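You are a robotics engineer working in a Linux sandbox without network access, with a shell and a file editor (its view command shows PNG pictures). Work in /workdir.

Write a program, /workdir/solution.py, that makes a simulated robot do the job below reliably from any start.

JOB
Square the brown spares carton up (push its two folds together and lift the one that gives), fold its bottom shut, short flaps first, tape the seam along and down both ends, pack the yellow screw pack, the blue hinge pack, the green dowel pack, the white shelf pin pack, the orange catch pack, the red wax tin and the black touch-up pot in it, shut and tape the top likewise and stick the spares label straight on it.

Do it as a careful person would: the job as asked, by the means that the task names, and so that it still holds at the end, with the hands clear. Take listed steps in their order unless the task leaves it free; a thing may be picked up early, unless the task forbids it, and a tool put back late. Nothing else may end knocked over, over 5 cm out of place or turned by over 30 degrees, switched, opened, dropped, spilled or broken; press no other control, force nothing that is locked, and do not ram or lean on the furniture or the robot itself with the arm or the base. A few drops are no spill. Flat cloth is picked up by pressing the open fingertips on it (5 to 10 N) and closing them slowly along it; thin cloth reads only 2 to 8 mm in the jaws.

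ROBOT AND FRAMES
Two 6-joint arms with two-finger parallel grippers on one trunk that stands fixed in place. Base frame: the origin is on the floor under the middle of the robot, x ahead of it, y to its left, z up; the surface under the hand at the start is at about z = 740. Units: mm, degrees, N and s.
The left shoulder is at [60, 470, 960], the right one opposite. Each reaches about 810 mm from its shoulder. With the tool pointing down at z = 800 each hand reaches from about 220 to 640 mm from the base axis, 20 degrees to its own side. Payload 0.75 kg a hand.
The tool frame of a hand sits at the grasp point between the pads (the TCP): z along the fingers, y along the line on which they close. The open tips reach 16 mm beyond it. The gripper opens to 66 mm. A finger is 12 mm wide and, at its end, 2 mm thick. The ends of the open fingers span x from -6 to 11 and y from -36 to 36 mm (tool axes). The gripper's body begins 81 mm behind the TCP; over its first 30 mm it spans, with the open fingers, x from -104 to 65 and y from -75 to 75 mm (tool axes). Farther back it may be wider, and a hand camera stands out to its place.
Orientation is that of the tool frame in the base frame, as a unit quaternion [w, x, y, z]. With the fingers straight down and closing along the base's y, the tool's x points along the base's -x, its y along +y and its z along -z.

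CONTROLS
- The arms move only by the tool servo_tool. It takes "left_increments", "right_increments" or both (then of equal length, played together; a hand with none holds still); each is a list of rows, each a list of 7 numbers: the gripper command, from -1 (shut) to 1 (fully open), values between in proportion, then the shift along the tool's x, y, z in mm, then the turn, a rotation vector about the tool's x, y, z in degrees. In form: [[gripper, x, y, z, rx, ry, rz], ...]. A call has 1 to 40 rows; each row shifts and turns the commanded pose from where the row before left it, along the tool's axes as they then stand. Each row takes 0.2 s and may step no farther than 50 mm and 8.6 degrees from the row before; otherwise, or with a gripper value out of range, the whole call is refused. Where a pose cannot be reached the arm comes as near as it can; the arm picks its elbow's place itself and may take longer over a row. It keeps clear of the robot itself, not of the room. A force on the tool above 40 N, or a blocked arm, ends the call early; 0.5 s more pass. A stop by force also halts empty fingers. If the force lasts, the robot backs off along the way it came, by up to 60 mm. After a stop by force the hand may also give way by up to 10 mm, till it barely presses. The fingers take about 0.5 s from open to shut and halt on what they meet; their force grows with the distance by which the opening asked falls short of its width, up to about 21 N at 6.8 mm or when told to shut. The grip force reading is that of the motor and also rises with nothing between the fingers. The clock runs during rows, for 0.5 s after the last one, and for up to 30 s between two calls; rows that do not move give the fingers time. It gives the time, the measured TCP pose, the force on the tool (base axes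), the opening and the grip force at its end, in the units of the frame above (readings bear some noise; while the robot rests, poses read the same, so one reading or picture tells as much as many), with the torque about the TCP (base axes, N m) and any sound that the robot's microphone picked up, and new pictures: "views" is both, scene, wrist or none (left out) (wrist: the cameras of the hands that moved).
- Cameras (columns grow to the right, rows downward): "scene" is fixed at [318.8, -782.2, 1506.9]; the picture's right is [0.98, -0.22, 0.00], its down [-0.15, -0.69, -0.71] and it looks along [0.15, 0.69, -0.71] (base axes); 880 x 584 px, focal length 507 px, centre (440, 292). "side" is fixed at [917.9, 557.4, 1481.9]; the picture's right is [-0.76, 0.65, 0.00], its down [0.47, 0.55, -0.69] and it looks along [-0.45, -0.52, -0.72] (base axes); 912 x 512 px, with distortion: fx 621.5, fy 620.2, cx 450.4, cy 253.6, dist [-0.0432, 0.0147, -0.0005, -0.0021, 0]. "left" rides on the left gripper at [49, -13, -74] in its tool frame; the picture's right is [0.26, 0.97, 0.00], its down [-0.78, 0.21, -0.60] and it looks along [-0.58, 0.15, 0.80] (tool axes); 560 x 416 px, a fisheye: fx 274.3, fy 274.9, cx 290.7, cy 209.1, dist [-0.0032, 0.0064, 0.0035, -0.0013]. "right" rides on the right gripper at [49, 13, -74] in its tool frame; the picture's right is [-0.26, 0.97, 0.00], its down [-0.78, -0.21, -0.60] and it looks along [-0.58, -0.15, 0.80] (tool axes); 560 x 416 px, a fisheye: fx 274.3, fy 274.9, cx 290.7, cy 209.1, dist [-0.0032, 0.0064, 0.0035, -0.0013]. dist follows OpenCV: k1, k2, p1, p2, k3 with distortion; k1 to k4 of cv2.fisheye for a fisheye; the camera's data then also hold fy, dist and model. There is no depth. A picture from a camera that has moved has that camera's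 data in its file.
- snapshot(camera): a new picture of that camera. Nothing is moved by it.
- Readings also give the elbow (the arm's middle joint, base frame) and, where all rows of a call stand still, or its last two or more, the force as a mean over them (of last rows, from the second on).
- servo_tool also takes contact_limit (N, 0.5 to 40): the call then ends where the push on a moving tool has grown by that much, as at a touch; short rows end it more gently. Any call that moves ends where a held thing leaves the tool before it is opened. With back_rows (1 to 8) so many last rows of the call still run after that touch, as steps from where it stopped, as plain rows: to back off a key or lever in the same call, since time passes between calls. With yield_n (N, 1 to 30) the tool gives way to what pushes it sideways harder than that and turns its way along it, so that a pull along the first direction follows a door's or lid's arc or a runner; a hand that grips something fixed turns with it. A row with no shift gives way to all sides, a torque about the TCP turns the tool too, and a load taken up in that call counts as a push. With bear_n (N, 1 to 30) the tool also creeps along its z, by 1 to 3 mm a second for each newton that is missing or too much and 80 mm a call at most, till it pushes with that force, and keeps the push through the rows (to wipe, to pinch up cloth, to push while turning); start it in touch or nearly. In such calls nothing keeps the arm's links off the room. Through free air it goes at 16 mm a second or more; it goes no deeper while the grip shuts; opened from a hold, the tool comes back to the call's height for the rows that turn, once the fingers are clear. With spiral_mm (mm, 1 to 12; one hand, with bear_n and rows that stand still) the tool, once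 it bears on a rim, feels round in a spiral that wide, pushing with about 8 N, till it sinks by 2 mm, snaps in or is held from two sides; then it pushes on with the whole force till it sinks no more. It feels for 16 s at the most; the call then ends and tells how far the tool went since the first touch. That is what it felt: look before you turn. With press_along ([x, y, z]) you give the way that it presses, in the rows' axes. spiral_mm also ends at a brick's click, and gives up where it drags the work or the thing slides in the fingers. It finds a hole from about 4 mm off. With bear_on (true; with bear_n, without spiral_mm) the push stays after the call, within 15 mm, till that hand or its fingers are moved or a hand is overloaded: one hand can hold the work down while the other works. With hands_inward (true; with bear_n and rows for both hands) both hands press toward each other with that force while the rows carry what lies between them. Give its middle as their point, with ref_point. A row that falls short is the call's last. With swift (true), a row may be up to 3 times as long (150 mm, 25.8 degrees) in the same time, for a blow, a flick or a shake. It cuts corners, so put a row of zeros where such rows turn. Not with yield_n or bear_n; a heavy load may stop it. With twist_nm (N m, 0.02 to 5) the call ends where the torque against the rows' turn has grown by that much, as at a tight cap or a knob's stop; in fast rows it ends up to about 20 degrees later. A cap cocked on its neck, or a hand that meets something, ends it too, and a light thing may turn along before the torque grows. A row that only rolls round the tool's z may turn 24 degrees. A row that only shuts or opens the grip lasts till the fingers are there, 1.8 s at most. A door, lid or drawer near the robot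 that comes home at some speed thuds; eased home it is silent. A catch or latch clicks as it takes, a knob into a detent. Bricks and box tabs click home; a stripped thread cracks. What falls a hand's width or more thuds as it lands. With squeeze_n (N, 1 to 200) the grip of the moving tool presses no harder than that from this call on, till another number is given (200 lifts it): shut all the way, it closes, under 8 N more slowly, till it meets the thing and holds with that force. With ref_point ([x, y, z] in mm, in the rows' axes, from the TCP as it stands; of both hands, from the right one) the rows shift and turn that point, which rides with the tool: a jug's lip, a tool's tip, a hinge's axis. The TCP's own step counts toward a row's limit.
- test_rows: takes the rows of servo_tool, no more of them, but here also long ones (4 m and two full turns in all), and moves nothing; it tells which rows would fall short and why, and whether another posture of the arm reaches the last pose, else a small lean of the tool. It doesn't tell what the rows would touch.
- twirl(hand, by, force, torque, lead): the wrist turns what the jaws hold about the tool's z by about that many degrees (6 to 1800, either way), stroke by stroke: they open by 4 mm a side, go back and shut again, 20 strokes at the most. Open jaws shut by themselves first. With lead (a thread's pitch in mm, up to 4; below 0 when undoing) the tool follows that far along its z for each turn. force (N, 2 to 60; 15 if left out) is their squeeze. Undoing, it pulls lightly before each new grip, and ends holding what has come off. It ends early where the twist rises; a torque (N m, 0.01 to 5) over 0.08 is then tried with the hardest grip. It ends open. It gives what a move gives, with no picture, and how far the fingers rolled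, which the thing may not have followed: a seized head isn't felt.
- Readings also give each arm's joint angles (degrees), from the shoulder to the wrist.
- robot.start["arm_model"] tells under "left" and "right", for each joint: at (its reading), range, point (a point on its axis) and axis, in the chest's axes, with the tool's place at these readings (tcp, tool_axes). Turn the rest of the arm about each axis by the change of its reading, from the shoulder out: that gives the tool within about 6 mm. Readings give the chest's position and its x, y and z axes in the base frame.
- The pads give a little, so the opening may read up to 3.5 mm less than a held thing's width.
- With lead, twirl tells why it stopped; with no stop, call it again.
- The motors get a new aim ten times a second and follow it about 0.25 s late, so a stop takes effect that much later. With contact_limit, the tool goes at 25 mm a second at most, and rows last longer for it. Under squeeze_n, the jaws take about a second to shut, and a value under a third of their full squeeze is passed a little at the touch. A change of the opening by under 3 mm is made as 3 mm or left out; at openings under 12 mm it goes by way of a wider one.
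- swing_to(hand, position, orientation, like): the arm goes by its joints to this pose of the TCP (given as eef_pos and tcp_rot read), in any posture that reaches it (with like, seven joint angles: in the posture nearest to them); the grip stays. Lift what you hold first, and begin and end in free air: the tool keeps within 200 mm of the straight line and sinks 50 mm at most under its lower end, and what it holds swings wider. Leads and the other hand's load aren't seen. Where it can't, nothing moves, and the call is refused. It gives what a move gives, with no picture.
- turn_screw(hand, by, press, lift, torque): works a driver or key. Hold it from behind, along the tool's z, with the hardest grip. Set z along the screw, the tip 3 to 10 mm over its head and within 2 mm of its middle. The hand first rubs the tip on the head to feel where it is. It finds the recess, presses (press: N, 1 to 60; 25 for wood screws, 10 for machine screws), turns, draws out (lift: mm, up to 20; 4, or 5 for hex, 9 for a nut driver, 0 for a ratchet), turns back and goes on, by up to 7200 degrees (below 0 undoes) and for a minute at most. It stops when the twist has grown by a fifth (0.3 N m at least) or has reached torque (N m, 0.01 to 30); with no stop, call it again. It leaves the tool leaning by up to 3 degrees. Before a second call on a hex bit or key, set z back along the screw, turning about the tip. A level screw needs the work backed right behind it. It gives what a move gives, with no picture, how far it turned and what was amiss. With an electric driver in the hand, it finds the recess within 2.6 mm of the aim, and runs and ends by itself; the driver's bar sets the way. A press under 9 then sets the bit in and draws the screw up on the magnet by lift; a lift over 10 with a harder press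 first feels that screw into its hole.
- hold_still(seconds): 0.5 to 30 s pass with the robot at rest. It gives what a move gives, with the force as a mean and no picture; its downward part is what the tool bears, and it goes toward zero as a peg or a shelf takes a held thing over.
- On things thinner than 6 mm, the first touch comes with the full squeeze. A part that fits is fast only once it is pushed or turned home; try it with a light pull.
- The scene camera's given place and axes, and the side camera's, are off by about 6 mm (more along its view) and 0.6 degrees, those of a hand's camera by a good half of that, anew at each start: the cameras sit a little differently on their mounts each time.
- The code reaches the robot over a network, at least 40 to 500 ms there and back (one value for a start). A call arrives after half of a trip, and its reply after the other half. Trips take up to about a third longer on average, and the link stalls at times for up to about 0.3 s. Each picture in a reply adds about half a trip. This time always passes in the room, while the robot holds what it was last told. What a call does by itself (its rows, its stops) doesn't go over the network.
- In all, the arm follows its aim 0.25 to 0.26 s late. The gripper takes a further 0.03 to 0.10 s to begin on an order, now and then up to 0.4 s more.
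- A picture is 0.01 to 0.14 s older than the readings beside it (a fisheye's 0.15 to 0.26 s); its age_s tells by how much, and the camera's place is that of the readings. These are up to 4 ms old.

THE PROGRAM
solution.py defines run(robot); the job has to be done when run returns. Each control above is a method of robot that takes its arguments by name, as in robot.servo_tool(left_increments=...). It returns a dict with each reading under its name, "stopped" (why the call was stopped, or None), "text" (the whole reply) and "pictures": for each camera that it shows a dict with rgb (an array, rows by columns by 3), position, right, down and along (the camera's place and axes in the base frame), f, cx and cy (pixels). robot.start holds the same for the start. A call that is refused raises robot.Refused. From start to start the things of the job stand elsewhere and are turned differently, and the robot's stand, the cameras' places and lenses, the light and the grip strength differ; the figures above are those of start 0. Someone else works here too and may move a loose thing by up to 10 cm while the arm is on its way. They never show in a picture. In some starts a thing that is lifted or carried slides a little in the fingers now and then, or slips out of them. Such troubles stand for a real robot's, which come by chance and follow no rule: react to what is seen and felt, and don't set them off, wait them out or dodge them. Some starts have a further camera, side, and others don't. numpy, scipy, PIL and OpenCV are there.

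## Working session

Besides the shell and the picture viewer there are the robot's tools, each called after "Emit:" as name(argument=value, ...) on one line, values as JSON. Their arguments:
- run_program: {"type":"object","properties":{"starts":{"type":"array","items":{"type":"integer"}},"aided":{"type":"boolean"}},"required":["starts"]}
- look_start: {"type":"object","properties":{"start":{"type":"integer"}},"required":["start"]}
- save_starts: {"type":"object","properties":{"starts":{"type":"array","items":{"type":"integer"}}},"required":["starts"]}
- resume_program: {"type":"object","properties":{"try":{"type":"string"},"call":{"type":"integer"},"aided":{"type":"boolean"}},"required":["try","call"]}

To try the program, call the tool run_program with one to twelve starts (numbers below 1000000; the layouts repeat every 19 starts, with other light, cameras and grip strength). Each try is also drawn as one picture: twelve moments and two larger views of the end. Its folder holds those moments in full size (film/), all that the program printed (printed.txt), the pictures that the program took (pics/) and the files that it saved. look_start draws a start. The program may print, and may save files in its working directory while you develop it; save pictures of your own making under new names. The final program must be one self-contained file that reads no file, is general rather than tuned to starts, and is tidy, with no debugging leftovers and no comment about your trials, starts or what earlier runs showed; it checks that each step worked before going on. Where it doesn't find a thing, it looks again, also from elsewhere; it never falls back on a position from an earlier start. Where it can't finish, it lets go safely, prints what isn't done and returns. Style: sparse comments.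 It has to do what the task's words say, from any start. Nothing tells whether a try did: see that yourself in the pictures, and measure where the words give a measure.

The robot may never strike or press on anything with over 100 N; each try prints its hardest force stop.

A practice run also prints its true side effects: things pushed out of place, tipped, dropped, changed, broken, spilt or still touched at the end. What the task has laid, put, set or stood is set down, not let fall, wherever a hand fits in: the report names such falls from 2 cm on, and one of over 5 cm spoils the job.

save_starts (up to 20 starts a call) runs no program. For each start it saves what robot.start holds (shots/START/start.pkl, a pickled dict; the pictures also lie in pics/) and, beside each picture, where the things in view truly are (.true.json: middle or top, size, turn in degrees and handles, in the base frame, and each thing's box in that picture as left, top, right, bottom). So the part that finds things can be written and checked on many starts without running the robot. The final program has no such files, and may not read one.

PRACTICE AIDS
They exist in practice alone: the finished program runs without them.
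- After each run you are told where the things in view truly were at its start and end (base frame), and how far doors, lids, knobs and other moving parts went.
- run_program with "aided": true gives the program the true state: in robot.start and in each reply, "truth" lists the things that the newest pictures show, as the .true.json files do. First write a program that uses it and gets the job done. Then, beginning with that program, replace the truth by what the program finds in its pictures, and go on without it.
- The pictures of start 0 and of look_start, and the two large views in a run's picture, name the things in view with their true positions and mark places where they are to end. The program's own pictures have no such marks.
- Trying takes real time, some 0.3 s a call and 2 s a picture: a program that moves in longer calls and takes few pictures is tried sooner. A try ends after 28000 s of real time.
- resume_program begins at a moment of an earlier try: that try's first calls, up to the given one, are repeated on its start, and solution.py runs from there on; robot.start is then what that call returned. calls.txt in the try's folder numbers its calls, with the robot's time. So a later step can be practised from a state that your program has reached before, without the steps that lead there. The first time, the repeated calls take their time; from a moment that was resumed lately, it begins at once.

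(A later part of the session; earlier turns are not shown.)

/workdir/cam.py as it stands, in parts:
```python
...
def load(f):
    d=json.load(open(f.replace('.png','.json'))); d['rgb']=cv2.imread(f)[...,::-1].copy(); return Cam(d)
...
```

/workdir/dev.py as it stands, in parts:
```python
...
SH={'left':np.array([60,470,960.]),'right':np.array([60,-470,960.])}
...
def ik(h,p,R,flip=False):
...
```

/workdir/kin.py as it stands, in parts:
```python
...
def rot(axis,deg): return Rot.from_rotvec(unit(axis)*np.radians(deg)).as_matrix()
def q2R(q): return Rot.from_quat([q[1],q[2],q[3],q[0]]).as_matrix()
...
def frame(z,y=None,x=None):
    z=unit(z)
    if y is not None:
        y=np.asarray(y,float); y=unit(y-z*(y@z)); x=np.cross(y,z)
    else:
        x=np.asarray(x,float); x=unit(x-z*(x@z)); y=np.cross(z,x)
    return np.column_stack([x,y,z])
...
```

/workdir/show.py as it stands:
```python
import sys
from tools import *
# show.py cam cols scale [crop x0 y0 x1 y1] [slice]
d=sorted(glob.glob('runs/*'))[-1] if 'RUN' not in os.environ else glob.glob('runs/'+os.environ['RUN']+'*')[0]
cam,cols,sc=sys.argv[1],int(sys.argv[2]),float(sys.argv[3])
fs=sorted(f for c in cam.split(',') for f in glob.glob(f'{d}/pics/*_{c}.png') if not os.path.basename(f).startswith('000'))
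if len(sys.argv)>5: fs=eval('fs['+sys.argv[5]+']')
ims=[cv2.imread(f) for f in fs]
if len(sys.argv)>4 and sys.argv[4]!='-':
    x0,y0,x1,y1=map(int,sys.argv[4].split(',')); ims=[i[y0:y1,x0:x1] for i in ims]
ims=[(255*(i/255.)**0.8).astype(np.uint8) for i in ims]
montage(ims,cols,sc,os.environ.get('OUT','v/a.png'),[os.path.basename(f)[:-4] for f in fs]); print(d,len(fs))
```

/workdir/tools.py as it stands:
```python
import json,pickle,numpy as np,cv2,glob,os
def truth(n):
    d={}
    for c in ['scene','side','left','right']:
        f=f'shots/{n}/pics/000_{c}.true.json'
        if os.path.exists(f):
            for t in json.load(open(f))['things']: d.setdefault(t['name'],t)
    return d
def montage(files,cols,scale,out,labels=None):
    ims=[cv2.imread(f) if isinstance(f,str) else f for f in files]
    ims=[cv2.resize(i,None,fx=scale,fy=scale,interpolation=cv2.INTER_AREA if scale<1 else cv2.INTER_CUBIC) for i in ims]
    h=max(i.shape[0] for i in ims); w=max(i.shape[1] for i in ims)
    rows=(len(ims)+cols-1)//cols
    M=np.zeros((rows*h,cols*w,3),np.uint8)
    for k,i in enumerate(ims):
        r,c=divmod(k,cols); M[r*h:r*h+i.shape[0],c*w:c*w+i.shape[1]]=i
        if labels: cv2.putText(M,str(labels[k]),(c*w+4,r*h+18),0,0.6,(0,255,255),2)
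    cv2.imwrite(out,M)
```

```bash
cd /workdir; python -c "
import json
for t in json.load(open('shots/0/pics/000_scene.true.json'))['things']:
    print({k:v for k,v in t.items() if k!='box'})
"; python -c "
import json
d=json.load(open('/workdir/shots/0/pics/000_scene.true.json')); print([k for k in d]); print({k:v for k,v in d.items() if k!='things'})"
```

```text
{'name': 'brown spares carton', 'centre': [405.0, 20.0, 742.0], 'size': [240.0, 101.0, 4.0], 'yaw': -95.0, 'tilt': 0, 'foot_top_z': [740.0, 743.0]}
{'name': 'yellow screw pack', 'centre': [386.0, 237.0, 766.0], 'size': [72.0, 48.0, 35.0], 'yaw': -67.0, 'tilt': 0, 'foot_top_z': [749.0, 784.0]}
{'name': 'brown spares carton inside', 'top': [361.0, 23.0, 828.0], 'size': [228.0, 158.0], 'yaw': -95.0}
{'name': 'blue hinge pack', 'centre': [354.0, 331.0, 762.0], 'size': [76.0, 44.0, 26.0], 'yaw': -74.0, 'tilt': 0, 'foot_top_z': [749.0, 775.0]}
{'name': 'green dowel pack', 'centre': [462.0, 262.0, 769.0], 'size': [68.0, 45.0, 40.0], 'yaw': -76.0, 'tilt': 0, 'foot_top_z': [749.0, 789.0]}
{'name': 'white shelf pin pack', 'centre': [430.0, 357.0, 764.0], 'size': [56.0, 40.0, 30.0], 'yaw': -65.0, 'tilt': 0, 'foot_top_z': [749.0, 779.0]}
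{'name': 'orange catch pack', 'centre': [538.0, 287.0, 763.0], 'size': [64.0, 40.0, 28.0], 'yaw': -69.0, 'tilt': 0, 'foot_top_z': [749.0, 777.0]}
{'name': 'red wax tin', 'centre': [511.0, 384.0, 761.0], 'size': [52.0, 52.0, 24.0], 'yaw': -71.0, 'tilt': 0, 'foot_top_z': [749.0, 773.0]}
{'name': 'black touch-up pot', 'centre': [612.0, 317.0, 769.0], 'size': [42.0, 42.0, 40.0], 'yaw': -71.0, 'tilt': 0, 'foot_top_z': [749.0, 789.0]}
{'name': 'spares label', 'centre': [436.0, -502.0, 824.0], 'size': [76.0, 114.0, 0.0], 'yaw': -90.0, 'tilt': 0, 'foot_top_z': [823.0, 825.0]}
{'name': 'brown spares carton back bottom flap', 'centre': [297.0, -141.0, 752.0], 'handles': [[258.0, -177.0, 752.0]], 'moves': 'turns', 'axis': [-0.09, -1.0, 0.0], 'pivot': [340.0, -145.0, 752.0], 'now': 0.0, 'shut_open': [90.0, 0.0]}
{'name': 'brown spares carton back wall', 'centre': [390.0, -150.0, 752.0], 'moves': 'turns', 'axis': [-1.0, 0.09, 0.0], 'pivot': [379.0, -269.0, 750.0], 'now': 178.0, 'shut_open': [90.0, 0.0]}
{'name': 'brown spares carton front bottom flap', 'centre': [312.0, 28.0, 742.0], 'handles': [[280.0, 70.0, 742.0]], 'moves': 'turns', 'axis': [0.09, 1.0, 0.0], 'pivot': [355.0, 24.0, 742.0], 'now': 0.0, 'shut_open': [90.0, 0.0]}
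{'name': 'brown spares carton right bottom flap', 'centre': [297.0, -177.0, 745.0], 'handles': [[265.0, -146.0, 744.0]], 'moves': 'turns', 'axis': [0.09, 1.0, -0.03], 'pivot': [340.0, -181.0, 745.0], 'now': -0.0, 'shut_open': [90.0, 0.0]}
{'name': 'brown spares carton left bottom flap', 'centre': [319.0, 62.0, 749.0], 'handles': [[281.0, 38.0, 750.0]], 'moves': 'turns', 'axis': [-0.09, -1.0, 0.03], 'pivot': [362.0, 59.0, 749.0], 'now': 0.0, 'shut_open': [90.0, 0.0]}
{'name': 'brown spares carton right wall', 'centre': [387.0, -185.0, 745.0], 'moves': 'turns', 'axis': [-1.0, 0.09, 0.0], 'pivot': [394.0, -100.0, 743.0], 'now': 2.0, 'shut_open': [90.0, 0.0]}
['time_s', 'things']
{'time_s': 0.0}
```

```bash
cd /workdir; ls runs/003_start0/pics runs/004_start0/pics | tr '\n' ' '; RUN=004 python show.py right 3 0.6
```

```text
runs/003_start0/pics: 000_left.json 000_left.png 000_right.json 000_right.png 000_scene.json 000_scene.png 000_side.json 000_side.png 008_right.json 008_right.png 009_scene.json 009_scene.png 011_right.json 011_right.png  runs/004_start0/pics: 000_left.json 000_left.png 000_right.json 000_right.png 000_scene.json 000_scene.png 000_side.json 000_side.png 009_right.json 009_right.png 011_scene.json 011_scene.png 012_right.json 012_right.png 013_right.json 013_right.png 015_right.json 015_right.png 016_right.json 016_right.png 018_right.json 018_right.png 019_right.json 019_right.png 022_right.json 022_right.png runs/004_start0 8
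```

View /workdir/v/a.png

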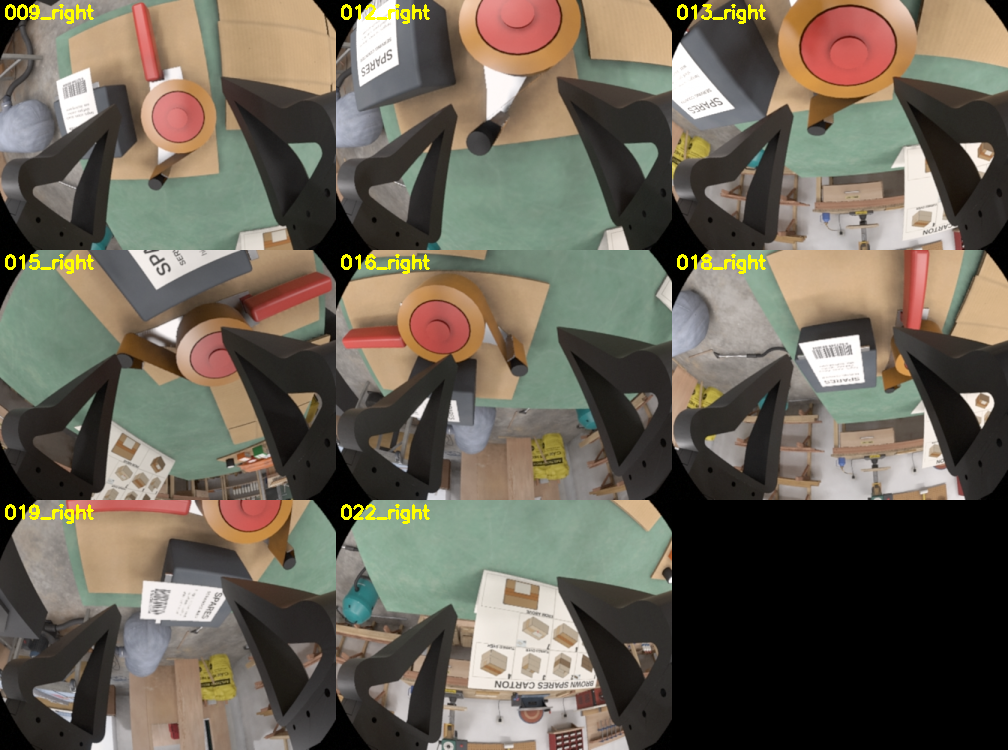

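```bash
cd /workdir; python -c "
import cv2
a=cv2.imread('runs/003_start0/pics/011_right.png'); b=cv2.imread('runs/003_start0/pics/008_right.png')
import numpy as np
cv2.imwrite('v/a.png',np.hstack([cv2.resize(a,None,fx=1.3,fy=1.3,interpolation=cv2.INTER_CUBIC),cv2.resize(b,None,fx=1.3,fy=1.3,interpolation=cv2.INTER_CUBIC)]))"
```

```text
(no output)
```

View /workdir/v/a.png

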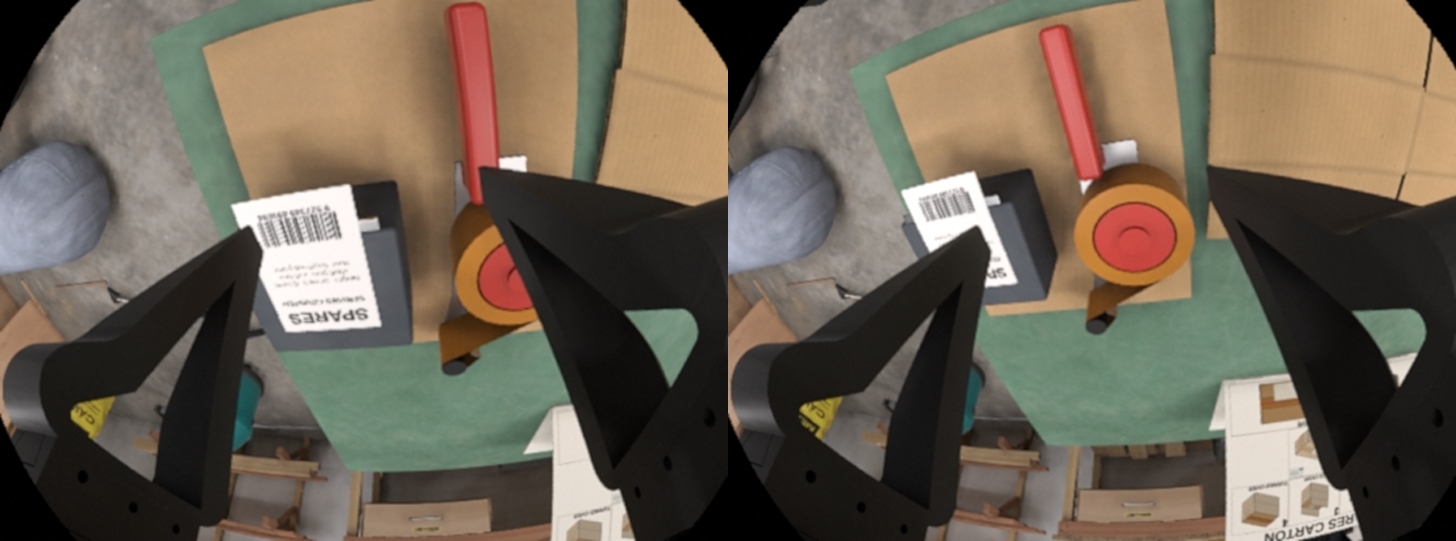

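```bash
cd /workdir; python -c "
import cv2,numpy as np
a=cv2.imread('shots/0/pics/000_scene.png')
src=np.float32([[641,107],[752,219],[617,338],[556,214]]); dst=np.float32([[0,0],[900,0],[900,700],[0,700]])
cv2.imwrite('v/a.png',cv2.warpPerspective(a,cv2.getPerspectiveTransform(src,dst),(900,700),flags=cv2.INTER_LANCZOS4))"
```

```text
(no output)
```

View /workdir/v/a.png

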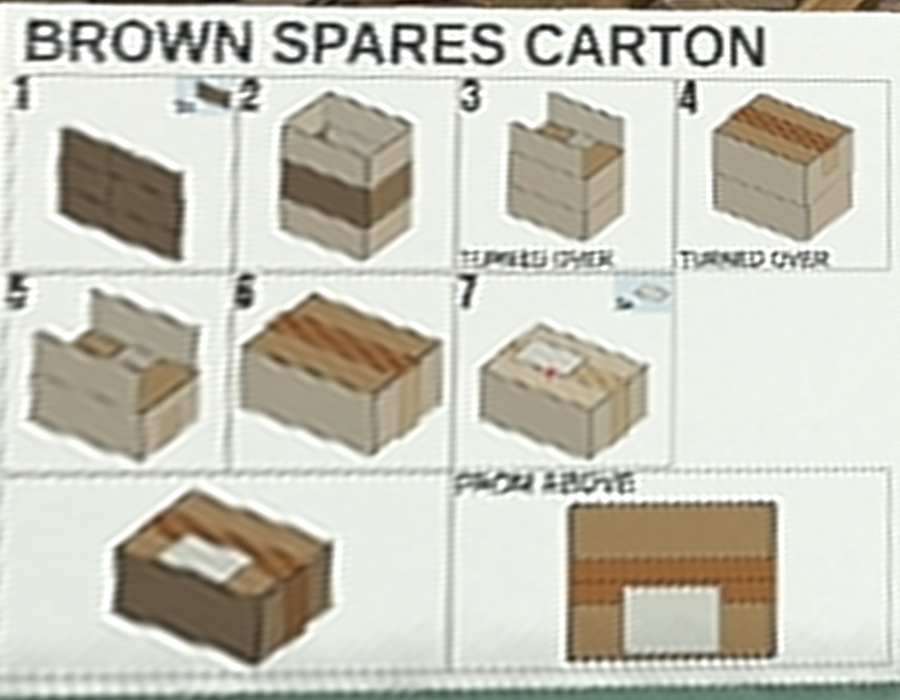

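```bash
cd /workdir; cat ba.py; echo ------; cat an2.py; cat runs/011_start0/solution.py
```

```text
import sys,pickle,time
from cam import *
from dev import ik,SH
from scipy.sparse import lil_matrix,coo_matrix
import scipy.sparse as sp
from scipy.sparse.linalg import spsolve
from scipy.sparse.csgraph import connected_components
np.set_printoptions(precision=2,suppress=True,linewidth=200)
run=sys.argv[1]
start,out=pickle.load(open(f'runs/{run}/cal.pkl','rb'))
cams=[Cam(start['pictures'][c]) for c in('scene','side')]+[Cam(o[2]) for o in out]
masks={}
for h in SH:
    st=np.array([o[2]['rgb'].max(2) for o in out if o[0]==h]); m=(np.percentile(st,80,axis=0)<75).astype(np.uint8)
    masks[h]=1-cv2.dilate(m,np.ones((9,9),np.uint8))
sift=cv2.SIFT_create(1500,contrastThreshold=0.008); F=[]
res=1.2; x1,y1=800,750
for i,c in enumerate(cams):
    xs=np.arange(x1,230,-res); ys=np.arange(y1,-620,-res); G=np.stack([*np.meshgrid(xs,ys,indexing='ij'),np.full((len(xs),len(ys)),750.)],-1)
    u=c.proj(G).astype(np.float32); g=cv2.GaussianBlur(cv2.cvtColor(c.rgb,cv2.COLOR_RGB2GRAY),(0,0),0.6)
    m=masks[out[i-2][0]] if i>1 else np.ones(g.shape,np.uint8)
    im=cv2.remap(g,u[...,0],u[...,1],cv2.INTER_CUBIC,borderMode=cv2.BORDER_REPLICATE); mm=cv2.remap(m,u[...,0],u[...,1],cv2.INTER_NEAREST)
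    if i>1: mm[np.linalg.norm(G-c.p,axis=2)>2.0*(c.p[2]-745)]=0
    mm=cv2.erode(mm,np.ones((9,9),np.uint8))
    k,d=sift.detectAndCompute(im,mm); pts=np.array([a.pt for a in k]); keep=np.array([a.size for a in k])<25
    W=np.c_[x1-pts[:,1]*res,y1-pts[:,0]*res,np.full(len(pts),750.)][keep]; F.append((W,c.proj(W),d[keep],np.array([a.angle for a in k])[keep]))
off=np.cumsum([0]+[len(f[0]) for f in F]); E=[]
for i in range(len(F)):
    for j in range(i):
        a,b=F[i],F[j]; D=np.sqrt(np.maximum((a[2]**2).sum(1)[:,None]+(b[2]**2).sum(1)[None]-2*a[2]@b[2].T,0))
        near=(np.abs(a[0][:,None,0]-b[0][None,:,0])<60)&(np.abs(a[0][:,None,1]-b[0][None,:,1])<60)&(np.abs((a[3][:,None]-b[3][None]+180)%360-180)<25)
        D[~near]=1e4; o=np.argsort(D,1)[:,:2]; r=np.arange(len(D)); ok=(D[r,o[:,0]]<0.7*D[r,o[:,1]])&(D[r,o[:,0]]<220)
        if ok.sum()<12: continue
        H,inl=cv2.findHomography(a[0][ok,:2],b[0][o[ok,0],:2],cv2.RANSAC,6)
        if H is None or inl.sum()<10: continue
        inl=inl.ravel()>0; E+=list(zip(off[i]+r[ok][inl],off[j]+o[ok,0][inl]))
E=np.array(E); n,lab=connected_components(coo_matrix((np.ones(len(E)),(E[:,0],E[:,1])),shape=(off[-1],off[-1])),directed=False)
ci=np.concatenate([[i]*len(f[0]) for i,f in enumerate(F)]); UV=np.concatenate([f[1] for f in F]); WW=np.concatenate([f[0] for f in F])
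cnt=np.bincount(lab); dup=np.bincount(lab[np.unique(lab*100+ci,return_index=True)[1]],minlength=n)<cnt
sel=(cnt[lab]>=3)&~dup[lab]; ci,UV,WW=ci[sel],UV[sel],WW[sel]; _,pi=np.unique(lab[sel],return_inverse=True)
P=np.stack([np.bincount(pi,WW[:,k])/np.bincount(pi) for k in range(3)],1); print(len(P),len(ci),np.bincount(ci))
ray=np.zeros((len(ci),3))
for i,c in enumerate(cams): ray[ci==i]=c.ray(UV[ci==i])@c.R
Cp=np.array([c.p for c in cams]); CR=np.array([c.R for c in cams]); Cp0,CR0=Cp.copy(),CR.copy(); fo=np.array([c.f[0] for c in cams])[ci]; N=len(cams)
def skew(v):
    S=np.zeros(v.shape+(3,)); S[...,0,1]=-v[...,2];S[...,0,2]=v[...,1];S[...,1,0]=v[...,2];S[...,1,2]=-v[...,0];S[...,2,0]=-v[...,1];S[...,2,1]=v[...,0]; return S
for it in range(30):
    d=P[pi]-Cp[ci]; L=np.linalg.norm(d,axis=1); e=d/L[:,None]; rw=np.einsum('nij,nj->ni',CR[ci],ray); r=(e-rw)*fo[:,None]
    rn=np.linalg.norm(r,axis=1); s=max(0.5,10*0.75**it); w=1/np.sqrt(1+(rn/s)**2)/0.5
    JP=(np.eye(3)-e[:,:,None]*e[:,None])/L[:,None,None]*(fo*w)[:,None,None]; JR=skew(rw)*(fo*w)[:,None,None]
    rows=np.arange(len(ci)*3).reshape(-1,3,1)+np.zeros((1,1,3),int); k=np.arange(3)[None,None]+np.zeros((1,3,1),int)
    J=coo_matrix((np.r_[JP.ravel(),-JP.ravel(),JR.ravel()],(np.r_[rows.ravel(),rows.ravel(),rows.ravel()],np.r_[(6*N+3*pi[:,None,None]+k).ravel(),(6*ci[:,None,None]+k).ravel(),(6*ci[:,None,None]+3+k).ravel()])),shape=(len(ci)*3,6*N+3*len(P))).tocsr()
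    pw=np.r_[np.tile([1/5]*3+[150]*3,2),np.tile([1/30]*3+[10]*3,N-2),np.tile([1e-4,1e-4,1/200],len(P))]
    pr=np.r_[np.c_[Cp-Cp0,Rot.from_matrix(CR@CR0.transpose(0,2,1)).as_rotvec()].ravel(),((P-750)*[0,0,1]).ravel()]
    dx=spsolve((J.T@J+sp.diags(pw**2+1e-6)).tocsc(),-(J.T@(r*w[:,None]).ravel()+pw**2*pr))
    c=dx[:6*N].reshape(-1,6); Cp+=c[:,:3]; CR=Rot.from_rotvec(c[:,3:]).as_matrix()@CR; P+=dx[6*N:].reshape(-1,3)
print('res',np.percentile(rn,[50,75,90])); print(np.histogram(P[:,2],np.arange(725,800,3)))
pickle.dump((Cp,CR,Cp0,CR0,P,np.bincount(ci)),open(f'runs/{run}/ba.pkl','wb'))
------
import sys,pickle
from cam import *
from dev import ik,SH
np.set_printoptions(precision=2,suppress=True,linewidth=220)
def skew(v): return np.array([[0,-v[2],v[1]],[v[2],0,-v[0]],[-v[1],v[0],0]])
for run in ['013_start0','013_start4']:
  start,out=pickle.load(open(f'runs/{run}/cal.pkl','rb')); Cp,CR,Cp0,CR0,P,cnt=pickle.load(open(f'runs/{run}/ba.pkl','rb'))
  for mode in ['off','grav','grav+lash','grav+dir']:
    A_=[];B=[];W=[]
    for i,o in enumerate(out):
        if cnt[i+2]<45: continue
        h=o[0]; m=Model(start['arm_model'][h]); k=0 if h=='left' else 1
        r=o[1]; q=np.array(r[h+'_joint angles'])[m.idx]; p=np.array(r[h+'_eef_pos']); R=q2R(r[h+'_tcp_rot']); pf,Rf,PP,A=m.fk(q); c=Cp0[i+2]
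        J=np.r_[np.cross(A,c-PP).T*np.pi/180,A.T]
        ms=[(1,0.8,(PP[1]+PP[2])/2),(2,0.7,(PP[2]+PP[4])/2),(4,0.9,p-R[:,2]*110-R[:,0]*15)]
        tq=np.array([sum(A[j]@np.cross((x-PP[j])/1000,[0,0,-9.8*w]) for jj,w,x in ms if max(jj,2 if jj==2 else jj)>=j or jj==4) for j in range(6)])
        e=np.r_[Cp[i+2]-c,Rot.from_matrix(CR[i+2]@CR0[i+2].T).as_rotvec(degrees=True)]
        a=np.zeros((6,7+24+12))
        a[:3,:3]=np.eye(3); a[:3,3:6]=-skew(c-[450,0,750])*np.pi/180; a[3:,3:6]=np.eye(3); a[:3,6]=(c-[450,0,750])/100
        a[:,7+12*k:13+12*k]=J; a[:3,13+12*k:16+12*k]=R; a[3:,16+12*k:19+12*k]=R
        if 'grav' in mode: a[:,31:37]=J*tq
        if 'lash' in mode: a[:,37:43]=J*np.tanh(tq/0.05)
        if 'dir' in mode: a[:,37:43]=J*np.tanh((ik(h,*o[3])-q)/0.2)
        w=np.r_[[1]*3,[5]*3]; A_.append(a*w[:,None]); B.append(e*w)
    A_=np.vstack(A_);B=np.concatenate(B); pr=np.diag(np.r_[[1/8]*3,[2]*3,1,([1/3]*6+[1/3]*3+[2]*3)*2,[1]*12])
    x=np.linalg.lstsq(np.vstack([A_,pr]),np.r_[B,np.zeros(43)],rcond=None)[0]; r=(B-A_@x).reshape(-1,6)/w
    print(run,mode,'rms',r.std(0)); print('   gauge',x[:7],'L',x[7:19],'R',x[19:31]); print('   ',x[31:37],x[37:])
import sys; sys.path.insert(0,'/workdir')
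from dev import *
def run(robot):
    b=Bot(robot)
    c=np.array([405,20,740.]); u=rot(Z,-95)@X; v=np.cross(Z,u)
    def sn(a): return np.sin(np.radians(a))
    def cs(a): return np.cos(np.radians(a))
    def L(s,z,lean,dv=-20):
        R=frame(-Z*cs(lean)+u*sn(lean),x=-v); return (c+u*s+Z*z+v*dv-R[:,2]*16,R,-1)
    def Rr(s,z,lean,dv=-20):
        R=frame(-Z*cs(lean)-u*sn(lean),x=-v); return (c+u*s+Z*z+v*dv-R@[0,-33,16],R,1)
    def S(): b.st('left'); b.st('right'); ang(b)
    b.go(left=L(-145,100,0),right=Rr(303,100,10),hold=2)
    b.go(left=L(-145,20,0),right=Rr(303,20,10),hold=2,views='both'); S()
    b.go(left=L(-145,-2,0),right=Rr(303,-2,10),step=5,hold=2,views='both'); S()
    b.go(left=L(-125,0,0),right=Rr(285,0,10),step=4,hold=2,views='scene'); S()
    for th in (8,15,25,40):
        b.go(left=L(-122,0,0),right=Rr(120+170*cs(th)-8,170*sn(th)-14,10+th/3),step=4,turn=2,hold=2,views='scene'); S()
    b.save()
```

```bash
cd /workdir; python an2.py 2>&1 | grep -A1 " off "; python - <<'E'
from tools import *
for n in range(19):
    t=truth(n); c=t.get('brown spares carton'); 
    print(n,c and (c['centre'],c['yaw'],c['foot_top_z']), [ (k,t[k]['centre'],t[k]['yaw']) for k in t if 'gun' in k or 'board' in k])
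E
```

```text
013_start0 off rms [0.59 0.57 0.57 0.09 0.11 0.07]
   gauge [-3.2  -0.82 -2.41 -0.03  0.33 -0.24 -0.06] L [ 0.25 -0.05 -0.07 -1.2   0.2  -2.13  2.3   0.07 -3.34 -0.04  0.05  0.05] R [ 1.8  -0.09  0.24 -4.   -1.56 -2.18 -3.47  3.67  0.25 -0.01 -0.09 -0.16]
--
013_start4 off rms [0.57 0.65 0.52 0.1  0.1  0.05]
   gauge [ 3.86  1.24 -4.58  0.24 -0.36  0.02  0.12] L [ 0.47  0.09  0.24 -1.14 -0.29  1.99  2.02  1.32 -1.18  0.26 -0.11 -0.11] R [-0.02  0.23 -0.32 -0.05  0.9  -2.95  2.64  1.45 -7.71 -0.17  0.32 -0.1 ]
0 ([405.0, 20.0, 742.0], -95.0, [740.0, 743.0]) []
1 ([420.0, 28.0, 742.0], -91.0, [740.0, 743.0]) []
2 ([382.0, 31.0, 742.0], -88.0, [740.0, 743.0]) [('spares board', [453.0, 288.0, 744.0], -97.0)]
3 ([455.0, 18.0, 742.0], -92.0, [740.0, 743.0]) []
4 ([391.0, 29.0, 742.0], -86.0, [740.0, 743.0]) []
5 ([437.0, 70.0, 742.0], -101.0, [740.0, 743.0]) []
6 None []
7 ([485.0, 38.0, 742.0], -90.0, [740.0, 743.0]) []
8 ([423.0, 41.0, 742.0], -80.0, [740.0, 743.0]) []
9 ([413.0, 23.0, 742.0], -76.0, [740.0, 743.0]) []
10 ([442.0, 68.0, 742.0], -91.0, [740.0, 743.0]) []
11 ([460.0, 41.0, 742.0], -88.0, [740.0, 743.0]) [('spares board', [450.0, 331.0, 744.0], -96.0)]
12 ([458.0, 62.0, 742.0], -92.0, [740.0, 743.0]) []
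13 ([430.0, 26.0, 742.0], -98.0, [740.0, 743.0]) []
14 ([401.0, 42.0, 742.0], -78.0, [740.0, 743.0]) [('spares board', [430.0, 358.0, 744.0], -96.0)]
15 ([419.0, 47.0, 742.0], -92.0, [740.0, 743.0]) [('spares board', [460.0, 300.0, 744.0], -90.0)]
16 ([416.0, 28.0, 742.0], -87.0, [740.0, 743.0]) [('spares board', [407.0, 295.0, 744.0], -89.0)]
17 ([403.0, 52.0, 742.0], -87.0, [740.0, 743.0]) []
18 ([451.0, 16.0, 742.0], -85.0, [740.0, 743.0]) []
```

```bash
cd /workdir; cat > an3.py <<'E'
import pickle
from dev import *
np.set_printoptions(precision=2,suppress=True,linewidth=220)
for run in ['013_start0','013_start4']:
  start,out=pickle.load(open(f'runs/{run}/cal.pkl','rb'))
  for h in SH:
    o=[x for x in out if x[0]==h]
    Q=np.array([ik(h,np.array(x[1][h+'_eef_pos']),q2R(x[1][h+'_tcp_rot'])) for x in o]); C=np.array([ik(h,*x[3]) for x in o])
    Rr=np.array([np.array(x[1][h+'_joint angles'])[[0,1,3,4,5,6]] for x in o])
    D=[]
    for i in range(1,len(o)):
        p0,R0=o[i-1][3];p,R=o[i][3]; rv=Rot.from_matrix(R0.T@R).as_rotvec(); s=0.9
        D.append(C[i]-ik(h,p0+(p-p0)*s,R0@Rot.from_rotvec(rv*s).as_matrix()))
    D=np.array(D);E=(Q-C)[1:]
    print(run,h,'ik-read',(Q-Rr).mean(0),(Q-Rr).std(0))
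    for j in range(6):
        print('  j',j,'pos',E[D[:,j]>0.3,j].mean().round(2),E[D[:,j]>0.3,j].std().round(2),'neg',E[D[:,j]<-0.3,j].mean().round(2),E[D[:,j]<-0.3,j].std().round(2))
    Ep=np.array([np.array(x[1][h+'_eef_pos'])-x[3][0] for x in o]); print('  pos err',Ep.mean(0),Ep.std(0))
E
python an3.py
```

```text
013_start0 left ik-read [ 0.   -0.02  0.04  0.01 -0.03  0.04] [0.04 0.06 0.1  0.1  0.1  0.11]
  j 0 pos 0.0 0.15 neg 0.3 0.16
  j 1 pos -0.41 0.39 neg 0.79 0.21
  j 2 pos -0.38 0.33 neg 0.37 0.39
  j 3 pos -0.26 0.62 neg -0.32 0.33
  j 4 pos 0.06 0.24 neg 0.38 0.33
  j 5 pos 0.1 0.36 neg 0.4 0.44
  pos err [ 0.01 -0.23 -0.83] [1.78 2.3  3.26]
013_start0 right ik-read [-0.   -0.    0.01  0.01 -0.01  0.05] [0.04 0.06 0.08 0.07 0.08 0.08]
  j 0 pos -0.09 0.18 neg 0.23 0.24
  j 1 pos -0.69 0.3 neg 0.34 0.36
  j 2 pos -0.03 0.28 neg 1.06 0.58
  j 3 pos 0.43 0.59 neg 0.2 0.38
  j 4 pos -0.26 0.39 neg -0.02 0.14
  j 5 pos -0.25 0.54 neg 0.16 0.42
  pos err [-2.11  0.69 -0.04] [2.47 2.68 3.08]
013_start4 left ik-read [-0.    0.    0.    0.02 -0.01  0.04] [0.05 0.05 0.08 0.09 0.08 0.09]
  j 0 pos -0.1 0.15 neg 0.37 0.17
  j 1 pos -0.17 0.38 neg 0.81 0.36
  j 2 pos -0.51 0.22 neg -0.02 0.43
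  j 3 pos -0.31 0.4 neg -0.34 0.53
  j 4 pos 0.34 0.35 neg 0.37 0.21
  j 5 pos -0.09 0.39 neg 0.44 0.26
  pos err [ 0.43 -0.11 -0.99] [1.97 2.6  3.11]
013_start4 right ik-read [-0.   -0.01  0.05 -0.01 -0.05  0.05] [0.04 0.05 0.06 0.07 0.06 0.08]
  j 0 pos -0.09 0.2 neg 0.22 0.2
  j 1 pos -0.61 0.28 neg 0.28 0.42
  j 2 pos -0.01 0.38 neg 0.86 0.5
  j 3 pos 0.3 0.58 neg 0.15 0.48
  j 4 pos -0.1 0.38 neg -0.0 0.18
  j 5 pos -0.26 0.49 neg 0.27 0.49
  pos err [-1.97  0.34  0.05] [2.32 2.39 2.91]
```

```bash
cd /workdir; cat > core.py <<'E'
import numpy as np,pickle,glob
from scipy.spatial.transform import Rotation as Rot
from kin import unit,rot,q2R,R2q,frame
np.set_printoptions(precision=1,suppress=True,linewidth=200)
X,Y,Z=np.eye(3); HANDS=('left','right')
SH={'left':np.array([60,470,960.]),'right':np.array([60,-470,960.])}
SIGN={'left':np.array([-1,1,1,-1,1,-1.]),'right':np.ones(6)}
LO=np.array([-175,-104,2,-175,-105,-175.]);HI=np.array([175,70,178,175,126,175.])
UP,FORE,HAND,KINK=305.86,300.0,199.7,11.23
def sn(a): return np.sin(np.radians(a))
def cs(a): return np.cos(np.radians(a))
def fk(h,q):
    A=rot(Z,q[0]); t=q[1]+KINK; e=q[1]+q[2]
    w=SH[h]+A@[UP*sn(t)+FORE*sn(e),0,UP*cs(t)+FORE*cs(e)]
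    R=A@rot(Y,e)@rot(Z,q[3])@rot(Y,q[4])@rot(Z,q[5])
    return w+R[:,2]*HAND,R
def ik(h,p,R,near=None):
    w=p-R[:,2]*HAND-SH[h]; az=np.degrees(np.arctan2(w[1],w[0])); r=np.hypot(w[0],w[1])
    c=(w@w-UP*UP-FORE*FORE)/(2*UP*FORE); e=np.arccos(np.clip(c,-1,1))
    q2=np.degrees(np.arctan2(r,w[2])-np.arctan2(FORE*np.sin(e),UP+FORE*np.cos(e)))-KINK; q4=np.degrees(e)+KINK
    if c>1: q4=-(c-1)*1000
    M=(rot(Z,az)@rot(Y,q2+q4)).T@R
    q=np.r_[az,q2,q4,np.degrees([np.arctan2(M[1,2],M[0,2]),np.arccos(np.clip(M[2,2],-1,1)),np.arctan2(M[2,1],-M[2,0])])]
    if near is None: return q
    f=q*[1,1,1,1,-1,1]+[0,0,0,180,0,180]
    for k in(q,f): k[3:]=near[3:]+(k[3:]-near[3:]+180)%360-180
    return min((q,f),key=lambda k:np.abs(k-near).sum())
def margin(q): return min((q-LO).min(),(HI-q).min(),q[2]-KINK-8)
def tool(az=0,lean=0,roll=0): return rot(Z,az)@rot(Y,180-lean)@rot(Z,roll)
def rv(A,B): return Rot.from_matrix(A.T@B).as_rotvec(degrees=True)
def spin(v): return Rot.from_rotvec(v,degrees=True).as_matrix()
class Arm:
    def __init__(s,h): s.h=h; s.dq=np.zeros(6); s.grip=1.
    def read(s,r):
        h=s.h; s.q=ik(h,np.array(r[h+'_eef_pos']),q2R(r[h+'_tcp_rot']),np.array(r[h+'_joint angles'])[[0,1,3,4,5,6]]*SIGN[h])
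        s.p,s.R=fk(h,s.q+s.dq); s.F=np.array(r.get(h+'_mean force',r[h+'_contact_force'])); s.w=r[h+'_width']
    @property
    def aim(s): return fk(s.h,s.qc+s.dq)
class Bot:
    def __init__(s,robot):
        s.r=robot; s.log=[]; s.arm={h:Arm(h) for h in HANDS}; s.L,s.R=s.arm['left'],s.arm['right']; s.T={}; s.take(robot.start)
        for a in s.arm.values(): a.qc=a.q.copy()
    def take(s,r):
        if 'left_eef_pos' in r:
            s.last=r
            for a in s.arm.values(): a.read(r)
        if r.get('pictures') and 'truth' in r:
            s.now={t['name'].replace('brown spares carton ','').replace('brown spares ',''):t for t in r['truth']}; s.T.update(s.now)
        return r
    def go(s,step=30,turn=8,hold=0,**kw):
        paths={h:kw.pop(h) for h in HANDS if h in kw}
        paths={h:(v if isinstance(v,list) else [v]) for h,v in paths.items()}
        rows={h:[] for h in paths}; self_q={h:[] for h in paths}
        for i in range(max(len(v) for v in paths.values())):
            k=1; seg={}
            for h,v in paths.items():
                a=s.arm[h]; w=v[min(i,len(v)-1)]; p0,R0=a.aim
                p=p0 if w[0] is None else np.array(w[0],float); R=R0 if len(w)<2 or w[1] is None else w[1]
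                if len(w)>2: a.grip=w[2]
                t=rv(R0,R); k=max(k,int(np.ceil(np.linalg.norm(p-p0)/step)),int(np.ceil(np.linalg.norm(t)/min(turn,7.5)))); seg[h]=(p0,R0,p,t)
            for h,(p0,R0,p,t) in seg.items():
                a=s.arm[h]; bad=None
                for j in range(1,k+1):
                    q=ik(h,p0+(p-p0)*j/k,R0@spin(t*j/k),a.qc+a.dq)-a.dq
                    if margin(q)<0 or np.abs(q-a.qc).max()>30: bad=q
                    (pa,Ra),(pb,Rb)=fk(h,a.qc),fk(h,q); a.qc=q
                    rows[h].append([float(a.grip),*map(float,Ra.T@(pb-pa)),*map(float,rv(Ra,Rb))])
                if bad is not None: print('UNREACH',h,p,bad)
        for h in rows: rows[h]+=[[float(s.arm[h].grip),0,0,0,0,0,0]]*hold
        N=len(next(iter(rows.values()))); views=kw.pop('views',None)
        for a in range(0,N,40):
            k=dict(kw)
            if views and a+40>=N: k['views']=views
            r=s.take(s.r.servo_tool(**{h+'_increments':v[a:a+40] for h,v in rows.items()},**k))
            if r['stopped']:
                print('STOP',r['stopped'][:100])
                for h in (HANDS if '40 N' in r['stopped'] else rows): s.arm[h].qc=s.arm[h].q.copy()
            s.log.append((r['t'],{h:(m.qc.copy(),m.grip,m.dq) for h,m in s.arm.items()},dict(s.T)))
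            if r['stopped']: break
        return r
    def to(s,tol=1.2,tries=3,**kw):
        "go, then correct what friction left"
        views=kw.pop('views',None); goal={h:(kw[h][-1] if isinstance(kw[h],list) else kw[h]) for h in HANDS if h in kw}
        r=s.go(**kw); goal={h:s.arm[h].aim for h in goal}
        for i in range(tries):
            fix={h:(s.arm[h].aim[0]+0.9*(p-s.arm[h].p),s.arm[h].aim[1]@spin(0.6*rv(s.arm[h].R,R))) for h,(p,R) in goal.items() if np.linalg.norm(p-s.arm[h].p)>tol}
            if not fix or r['stopped']: break
            r=s.go(**fix,hold=1)
        if views: s.look(views)
        return r
    def snap(s,c): return s.take(s.r.snapshot(camera=c))['pictures'][c]
    def look(s,c):
        for k in c.split(','): s.snap(k)
    def st(s,tag='',hands='lr'):
        for h,a in s.arm.items():
            if h[0] in hands: print(tag,h[0],'t%.0f'%s.last['t'],'p',a.p,'e',a.p-a.aim[0],'F',a.F,'w',a.w)
    def ang(s):
        T=s.now; c=T.get('carton')
        print('    ',c and (c['centre'],c['yaw'],c['tilt']),' '.join(''.join(w[0] for w in k.split())+':%.0f'%t['now'] for k,t in sorted(T.items()) if 'now' in t))
    def save(s): pickle.dump(s.log,open('log.pkl','wb'))
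DQ0={'left':np.array([0.25,-0.05,-0.07,-1.2,0.2,-2.13])*SIGN['left'],'right':np.array([1.8,-0.09,0.24,-4.,-1.56,-2.18])}
def begin(robot,run=None):
    b=Bot(robot)
    if run:
        L=pickle.load(open(glob.glob(f'/workdir/runs/{run}*/log.pkl')[0],'rb')); i=min(range(len(L)),key=lambda i:abs(L[i][0]-robot.start['t'])); b.log=L[:i+1]
        for h,a in b.arm.items(): a.qc,a.grip,a.dq=L[i][1][h]
        b.T={**L[i][2],**b.T}
    else:
        for h,a in b.arm.items(): a.dq=DQ0[h]
    b.take(robot.start); return b
E
cat > solution.py <<'E'
import sys; sys.path.insert(0,'/workdir')
from core import *
def run(robot):
    b=begin(robot)
    c=np.array([405,20,740.]); u=rot(Z,-95)@X; v=np.cross(Z,u)
    def L(s,z,lean,dv=-20):
        R=frame(-Z*cs(lean)+u*sn(lean),x=-v); return (c+u*s+Z*z+v*dv-R[:,2]*16,R,-1)
    def Rr(s,z,lean,dv=-20):
        R=frame(-Z*cs(lean)-u*sn(lean),x=-v); return (c+u*s+Z*z+v*dv-R[:,2]*16,R,-1)
    def S(): b.st(); b.ang()
    b.go(left=L(-135,100,28),right=Rr(303,100,10),hold=2)
    b.to(left=L(-135,20,28),right=Rr(303,20,10),hold=2,views='left,right'); S()
    b.to(left=L(-135,5,28),right=Rr(303,5,10),step=5,hold=2); S()
    b.go(left=L(-135,-6,28),right=Rr(303,-6,10),step=3,hold=2,views='both'); S()
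    b.go(left=L(-120,-3,28),right=Rr(290,-1,10),step=3,hold=2,views='both'); S()
    for k in (6,12,18,24):
        b.go(left=L(-120+k,-3,28),right=Rr(290-k,-1,10),step=3,hold=2,views='scene'); S()
    b.save()
E
```

```text
(no output)
```

Emit:
run_program(starts=[0], aided=true)

```text
start 0: the program ran to its end; ended at 30 s after 17 calls; force stops 1, the hardest at 40 N; side effects: sp carton is still touched; sp carton back is still touched; picture: runs/014_start0/film.png
truly, at the start (base frame, mm): brown spares carton middle [405.0, 20.0, 742.0], turned -95.0 degrees; yellow screw pack middle [386.0, 237.0, 766.0], turned -67.0 degrees; brown spares carton inside top [361.0, 23.0, 828.0], turned -95.0 degrees; blue hinge pack middle [354.0, 331.0, 762.0], turned -74.0 degrees; green dowel pack middle [462.0, 262.0, 769.0], turned -76.0 degrees; white shelf pin pack middle [430.0, 357.0, 764.0], turned -65.0 degrees; orange catch pack middle [538.0, 287.0, 763.0], turned -69.0 degrees; red wax tin middle [511.0, 384.0, 761.0], turned -71.0 degrees; black touch-up pot middle [612.0, 317.0, 769.0], turned -71.0 degrees; spares label middle [436.0, -502.0, 824.0], turned -90.0 degrees; brown spares carton back bottom flap middle [297.0, -141.0, 752.0], turned to 0.0 degrees (shut 90.0, open 0.0); brown spares carton back wall middle [390.0, -150.0, 752.0], turned to 178.0 degrees (shut 90.0, open 0.0); brown spares carton front bottom flap middle [312.0, 28.0, 742.0], turned to 0.0 degrees (shut 90.0, open 0.0); brown spares carton right bottom flap middle [297.0, -177.0, 745.0], turned to -0.0 degrees (shut 90.0, open 0.0); brown spares carton left bottom flap middle [319.0, 62.0, 749.0], turned to 0.0 degrees (shut 90.0, open 0.0); brown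 spares carton right wall middle [387.0, -185.0, 745.0], turned to 2.0 degrees (shut 90.0, open 0.0)
truly, at the end (base frame, mm): brown spares carton middle [411.0, 22.0, 742.0], turned -96.0 degrees; yellow screw pack middle [386.0, 237.0, 766.0], turned -68.0 degrees; brown spares carton inside top [367.0, 26.0, 829.0], turned -96.0 degrees; blue hinge pack middle [354.0, 332.0, 762.0], turned -75.0 degrees; green dowel pack middle [462.0, 262.0, 769.0], turned -77.0 degrees; white shelf pin pack middle [430.0, 357.0, 764.0], turned -66.0 degrees; orange catch pack middle [538.0, 288.0, 763.0], turned -70.0 degrees; red wax tin middle [511.0, 384.0, 761.0], turned -72.0 degrees; black touch-up pot middle [612.0, 318.0, 769.0], turned -72.0 degrees; spares label middle [436.0, -502.0, 824.0], turned -90.0 degrees; brown spares carton left wall middle [415.0, 57.0, 749.0], turned to 2.0 degrees (shut 90.0, open 0.0); brown spares carton right bottom flap middle [300.0, -173.0, 745.0], turned to -0.0 degrees (shut 90.0, open 0.0); brown spares carton left bottom flap middle [325.0, 66.0, 749.0], turned to 0.0 degrees (shut 90.0, open 0.0); brown spares carton back wall middle [393.0, -147.0, 752.0], turned to 178.0 degrees (shut 90.0, open 0.0); red carton tape gun middle [438.0, -363.0, 778.0], turned 2.0 degrees; brown spares carton left top flap middle [504.0, 47.0, 749.0], turned to 0.0 degrees (shut 90.0, open 0.0)
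truly, parts that move: brown spares carton back bottom flap turns from 90 (shut) to 0 (open) degrees: 0 at the start, 0 to 0 on the way, 0 at the end; brown spares carton back wall turns from 90 (shut) to 0 (open) degrees: 178 at the start, 178 to 178 on the way, 178 at the end; brown spares carton front bottom flap turns from 90 (shut) to 0 (open) degrees: 0 at the start, 0 to 0 on the way, 0 at the end; brown spares carton right bottom flap turns from 90 (shut) to 0 (open) degrees: -0 at the start, -0 to -0 on the way, -0 at the end; brown spares carton left bottom flap turns from 90 (shut) to 0 (open) degrees: 0 at the start, 0 to 0 on the way, 0 at the end; brown spares carton right wall turns from 90 (shut) to 0 (open) degrees: 2 at the start, 2 to 2 on the way, 2 at the end; brown spares carton left wall turns from 90 (shut) to 0 (open) degrees: 2 at the start, 2 to 2 on the way, 2 at the end; brown spares carton left top flap turns from 90 (shut) to 0 (open) degrees: 0 at the start, 0 to 0 on the way, 0 at the end
 l t9 p [396.7 163.5 773.3] e [ 4.7 -4.1  3.1] F [ 2.  -1.1  3.6] w 0.0
 r t9 p [ 357.2 -283.4  775. ] e [0.1 8.2 3.8] F [1.1 1.4 0.8] w 0.0
     ([405.0, 20.0, 742.0], -95.0, 0) bw:178 lbf:0 lw:2 rbf:-0 rw:2
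 l t16 p [400.5 159.1 763.8] e [ 10.5 -15.7  19.5] F [ 3.4 -6.9 15.3] w 0.0
 r t16 p [ 356.1 -282.9  759.1] e [-4.8  2.7 -0.5] F [-4.5 -3.  -0.5] w 0.0
     ([405.0, 20.0, 742.0], -95.0, 0) bw:178 lbf:0 lw:2 rbf:-0 rw:2
 l t18 p [403.3 156.  761. ] e [ 5.8 -7.7 12.9] F [-5.2  1.2 13.9] w 0.0
 r t18 p [ 358.2 -281.4  756.2] e [-0.2  1.5  6.4] F [-3.9 -6.  17.2] w 0.0
     ([405.0, 20.0, 742.0], -95.0, 0) bw:178 lbf:0 lw:2 rbf:-0 rw:2
 l t21 p [404.3 152.8 757.4] e [8.1 4.  6.2] F [-6.4  6.8  9.2] w 0.0
 r t21 p [ 356.7 -271.   756.5] e [-2.9 -1.1  1.7] F [-7.8 -7.3  3.8] w 0.0
     ([406.0, 22.0, 742.0], -95.0, 0) bw:178 lbf:0 ltf:0 lw:2 rbf:-0
 l t24 p [405.5 152.4 755.8] e [9.8 9.6 4.6] F [-8.1 11.1 10.8] w 0.0
 r t24 p [ 357.5 -271.1  756.2] e [-2.6 -7.1  1.4] F [-10.8 -12.    8.2] w 0.0
     ([407.0, 22.0, 742.0], -95.0, 0) bw:178 lbf:0 ltf:0 lw:2 rbf:-0
 l t26 p [405.9 152.1 755.7] e [10.8 15.3  4.5] F [-11.6  17.7  15. ] w 0.0
 r t26 p [ 357.8 -271.1  756.2] e [ -2.8 -13.1   1.4] F [-14.3 -17.9  13.3] w 0.0
     ([407.0, 22.0, 742.0], -96.0, 0) bw:178 lbf:0 ltf:0 lw:2 rbf:-0
 l t28 p [408.6 151.5 755.7] e [13.9 20.7  4.5] F [-14.4  23.9  20.5] w 0.0
 r t28 p [ 357.9 -271.1  756.1] e [ -3.2 -19.2   1.3] F [-16.6 -22.8  17.9] w 0.0
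     ([409.0, 21.0, 742.0], -96.0, 0) bw:178 lbf:0 ltf:0 lw:2 rbf:-0
STOP stopped in row 5 (right hand): the force on the tool passed its limit at 40 N (the readings are from
 l t30 p [410.6 151.8 755.8] e [0. 0. 0.] F [-16.3  28.3  24.4] w 0.0
 r t30 p [ 357.9 -270.9  756.3] e [0. 0. 0.] F [-19.9 -27.1  22.7] w 0.0
     ([411.0, 21.0, 742.0], -96.0, 0) bw:178 lbf:0 ltf:0 lw:2 rbf:-0
```

```bash
cd /workdir; cat runs/014_start0/calls.txt | cut -c1-120; python show.py scene 2 1.3 250,130,620,430 -2:
```

```text
1 3.0 s servo_tool
2 4.9 s servo_tool
3 6.2 s servo_tool
4 7.4 s servo_tool
5 8.8 s servo_tool
6 9.2 s snapshot
7 9.8 s snapshot
8 11.8 s servo_tool
9 13.1 s servo_tool
10 14.4 s servo_tool
11 15.7 s servo_tool
12 18.1 s servo_tool
13 21.1 s servo_tool
14 23.6 s servo_tool
15 25.6 s servo_tool
16 27.7 s servo_tool
17 29.7 s servo_tool
runs/014_start0 2
```

View /workdir/v/a.png

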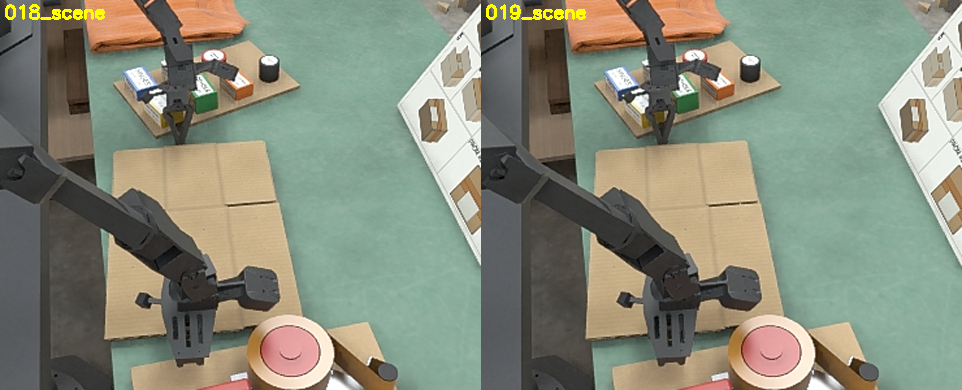

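```bash
cd /workdir; cat > solution.py <<'E'
import sys; sys.path.insert(0,'/workdir')
from core import *
def run(robot):
    b=begin(robot,'014')
    c=np.array([405,20,740.]); u=rot(Z,-95)@X; v=np.cross(Z,u)
    def L(s,z,lean,dv=-20):
        R=frame(-Z*cs(lean)+u*sn(lean),x=-v); return (c+u*s+Z*z+v*dv-R[:,2]*16,R,-1)
    def Rr(s,z,lean,dv=-20):
        R=frame(-Z*cs(lean)-u*sn(lean),x=-v); return (c+u*s+Z*z+v*dv-R[:,2]*16,R,-1)
    def S(): b.st(); b.ang()
    for k,z in ((14,12),(16,22),(18,32),(21,45),(25,60),(30,75)):
        b.go(left=L(-120+12,0,28,-25),right=Rr(290-k,z,10+z/4),step=3,hold=2,views='scene'); S()
    b.save()
E
```

```text
(no output)
```

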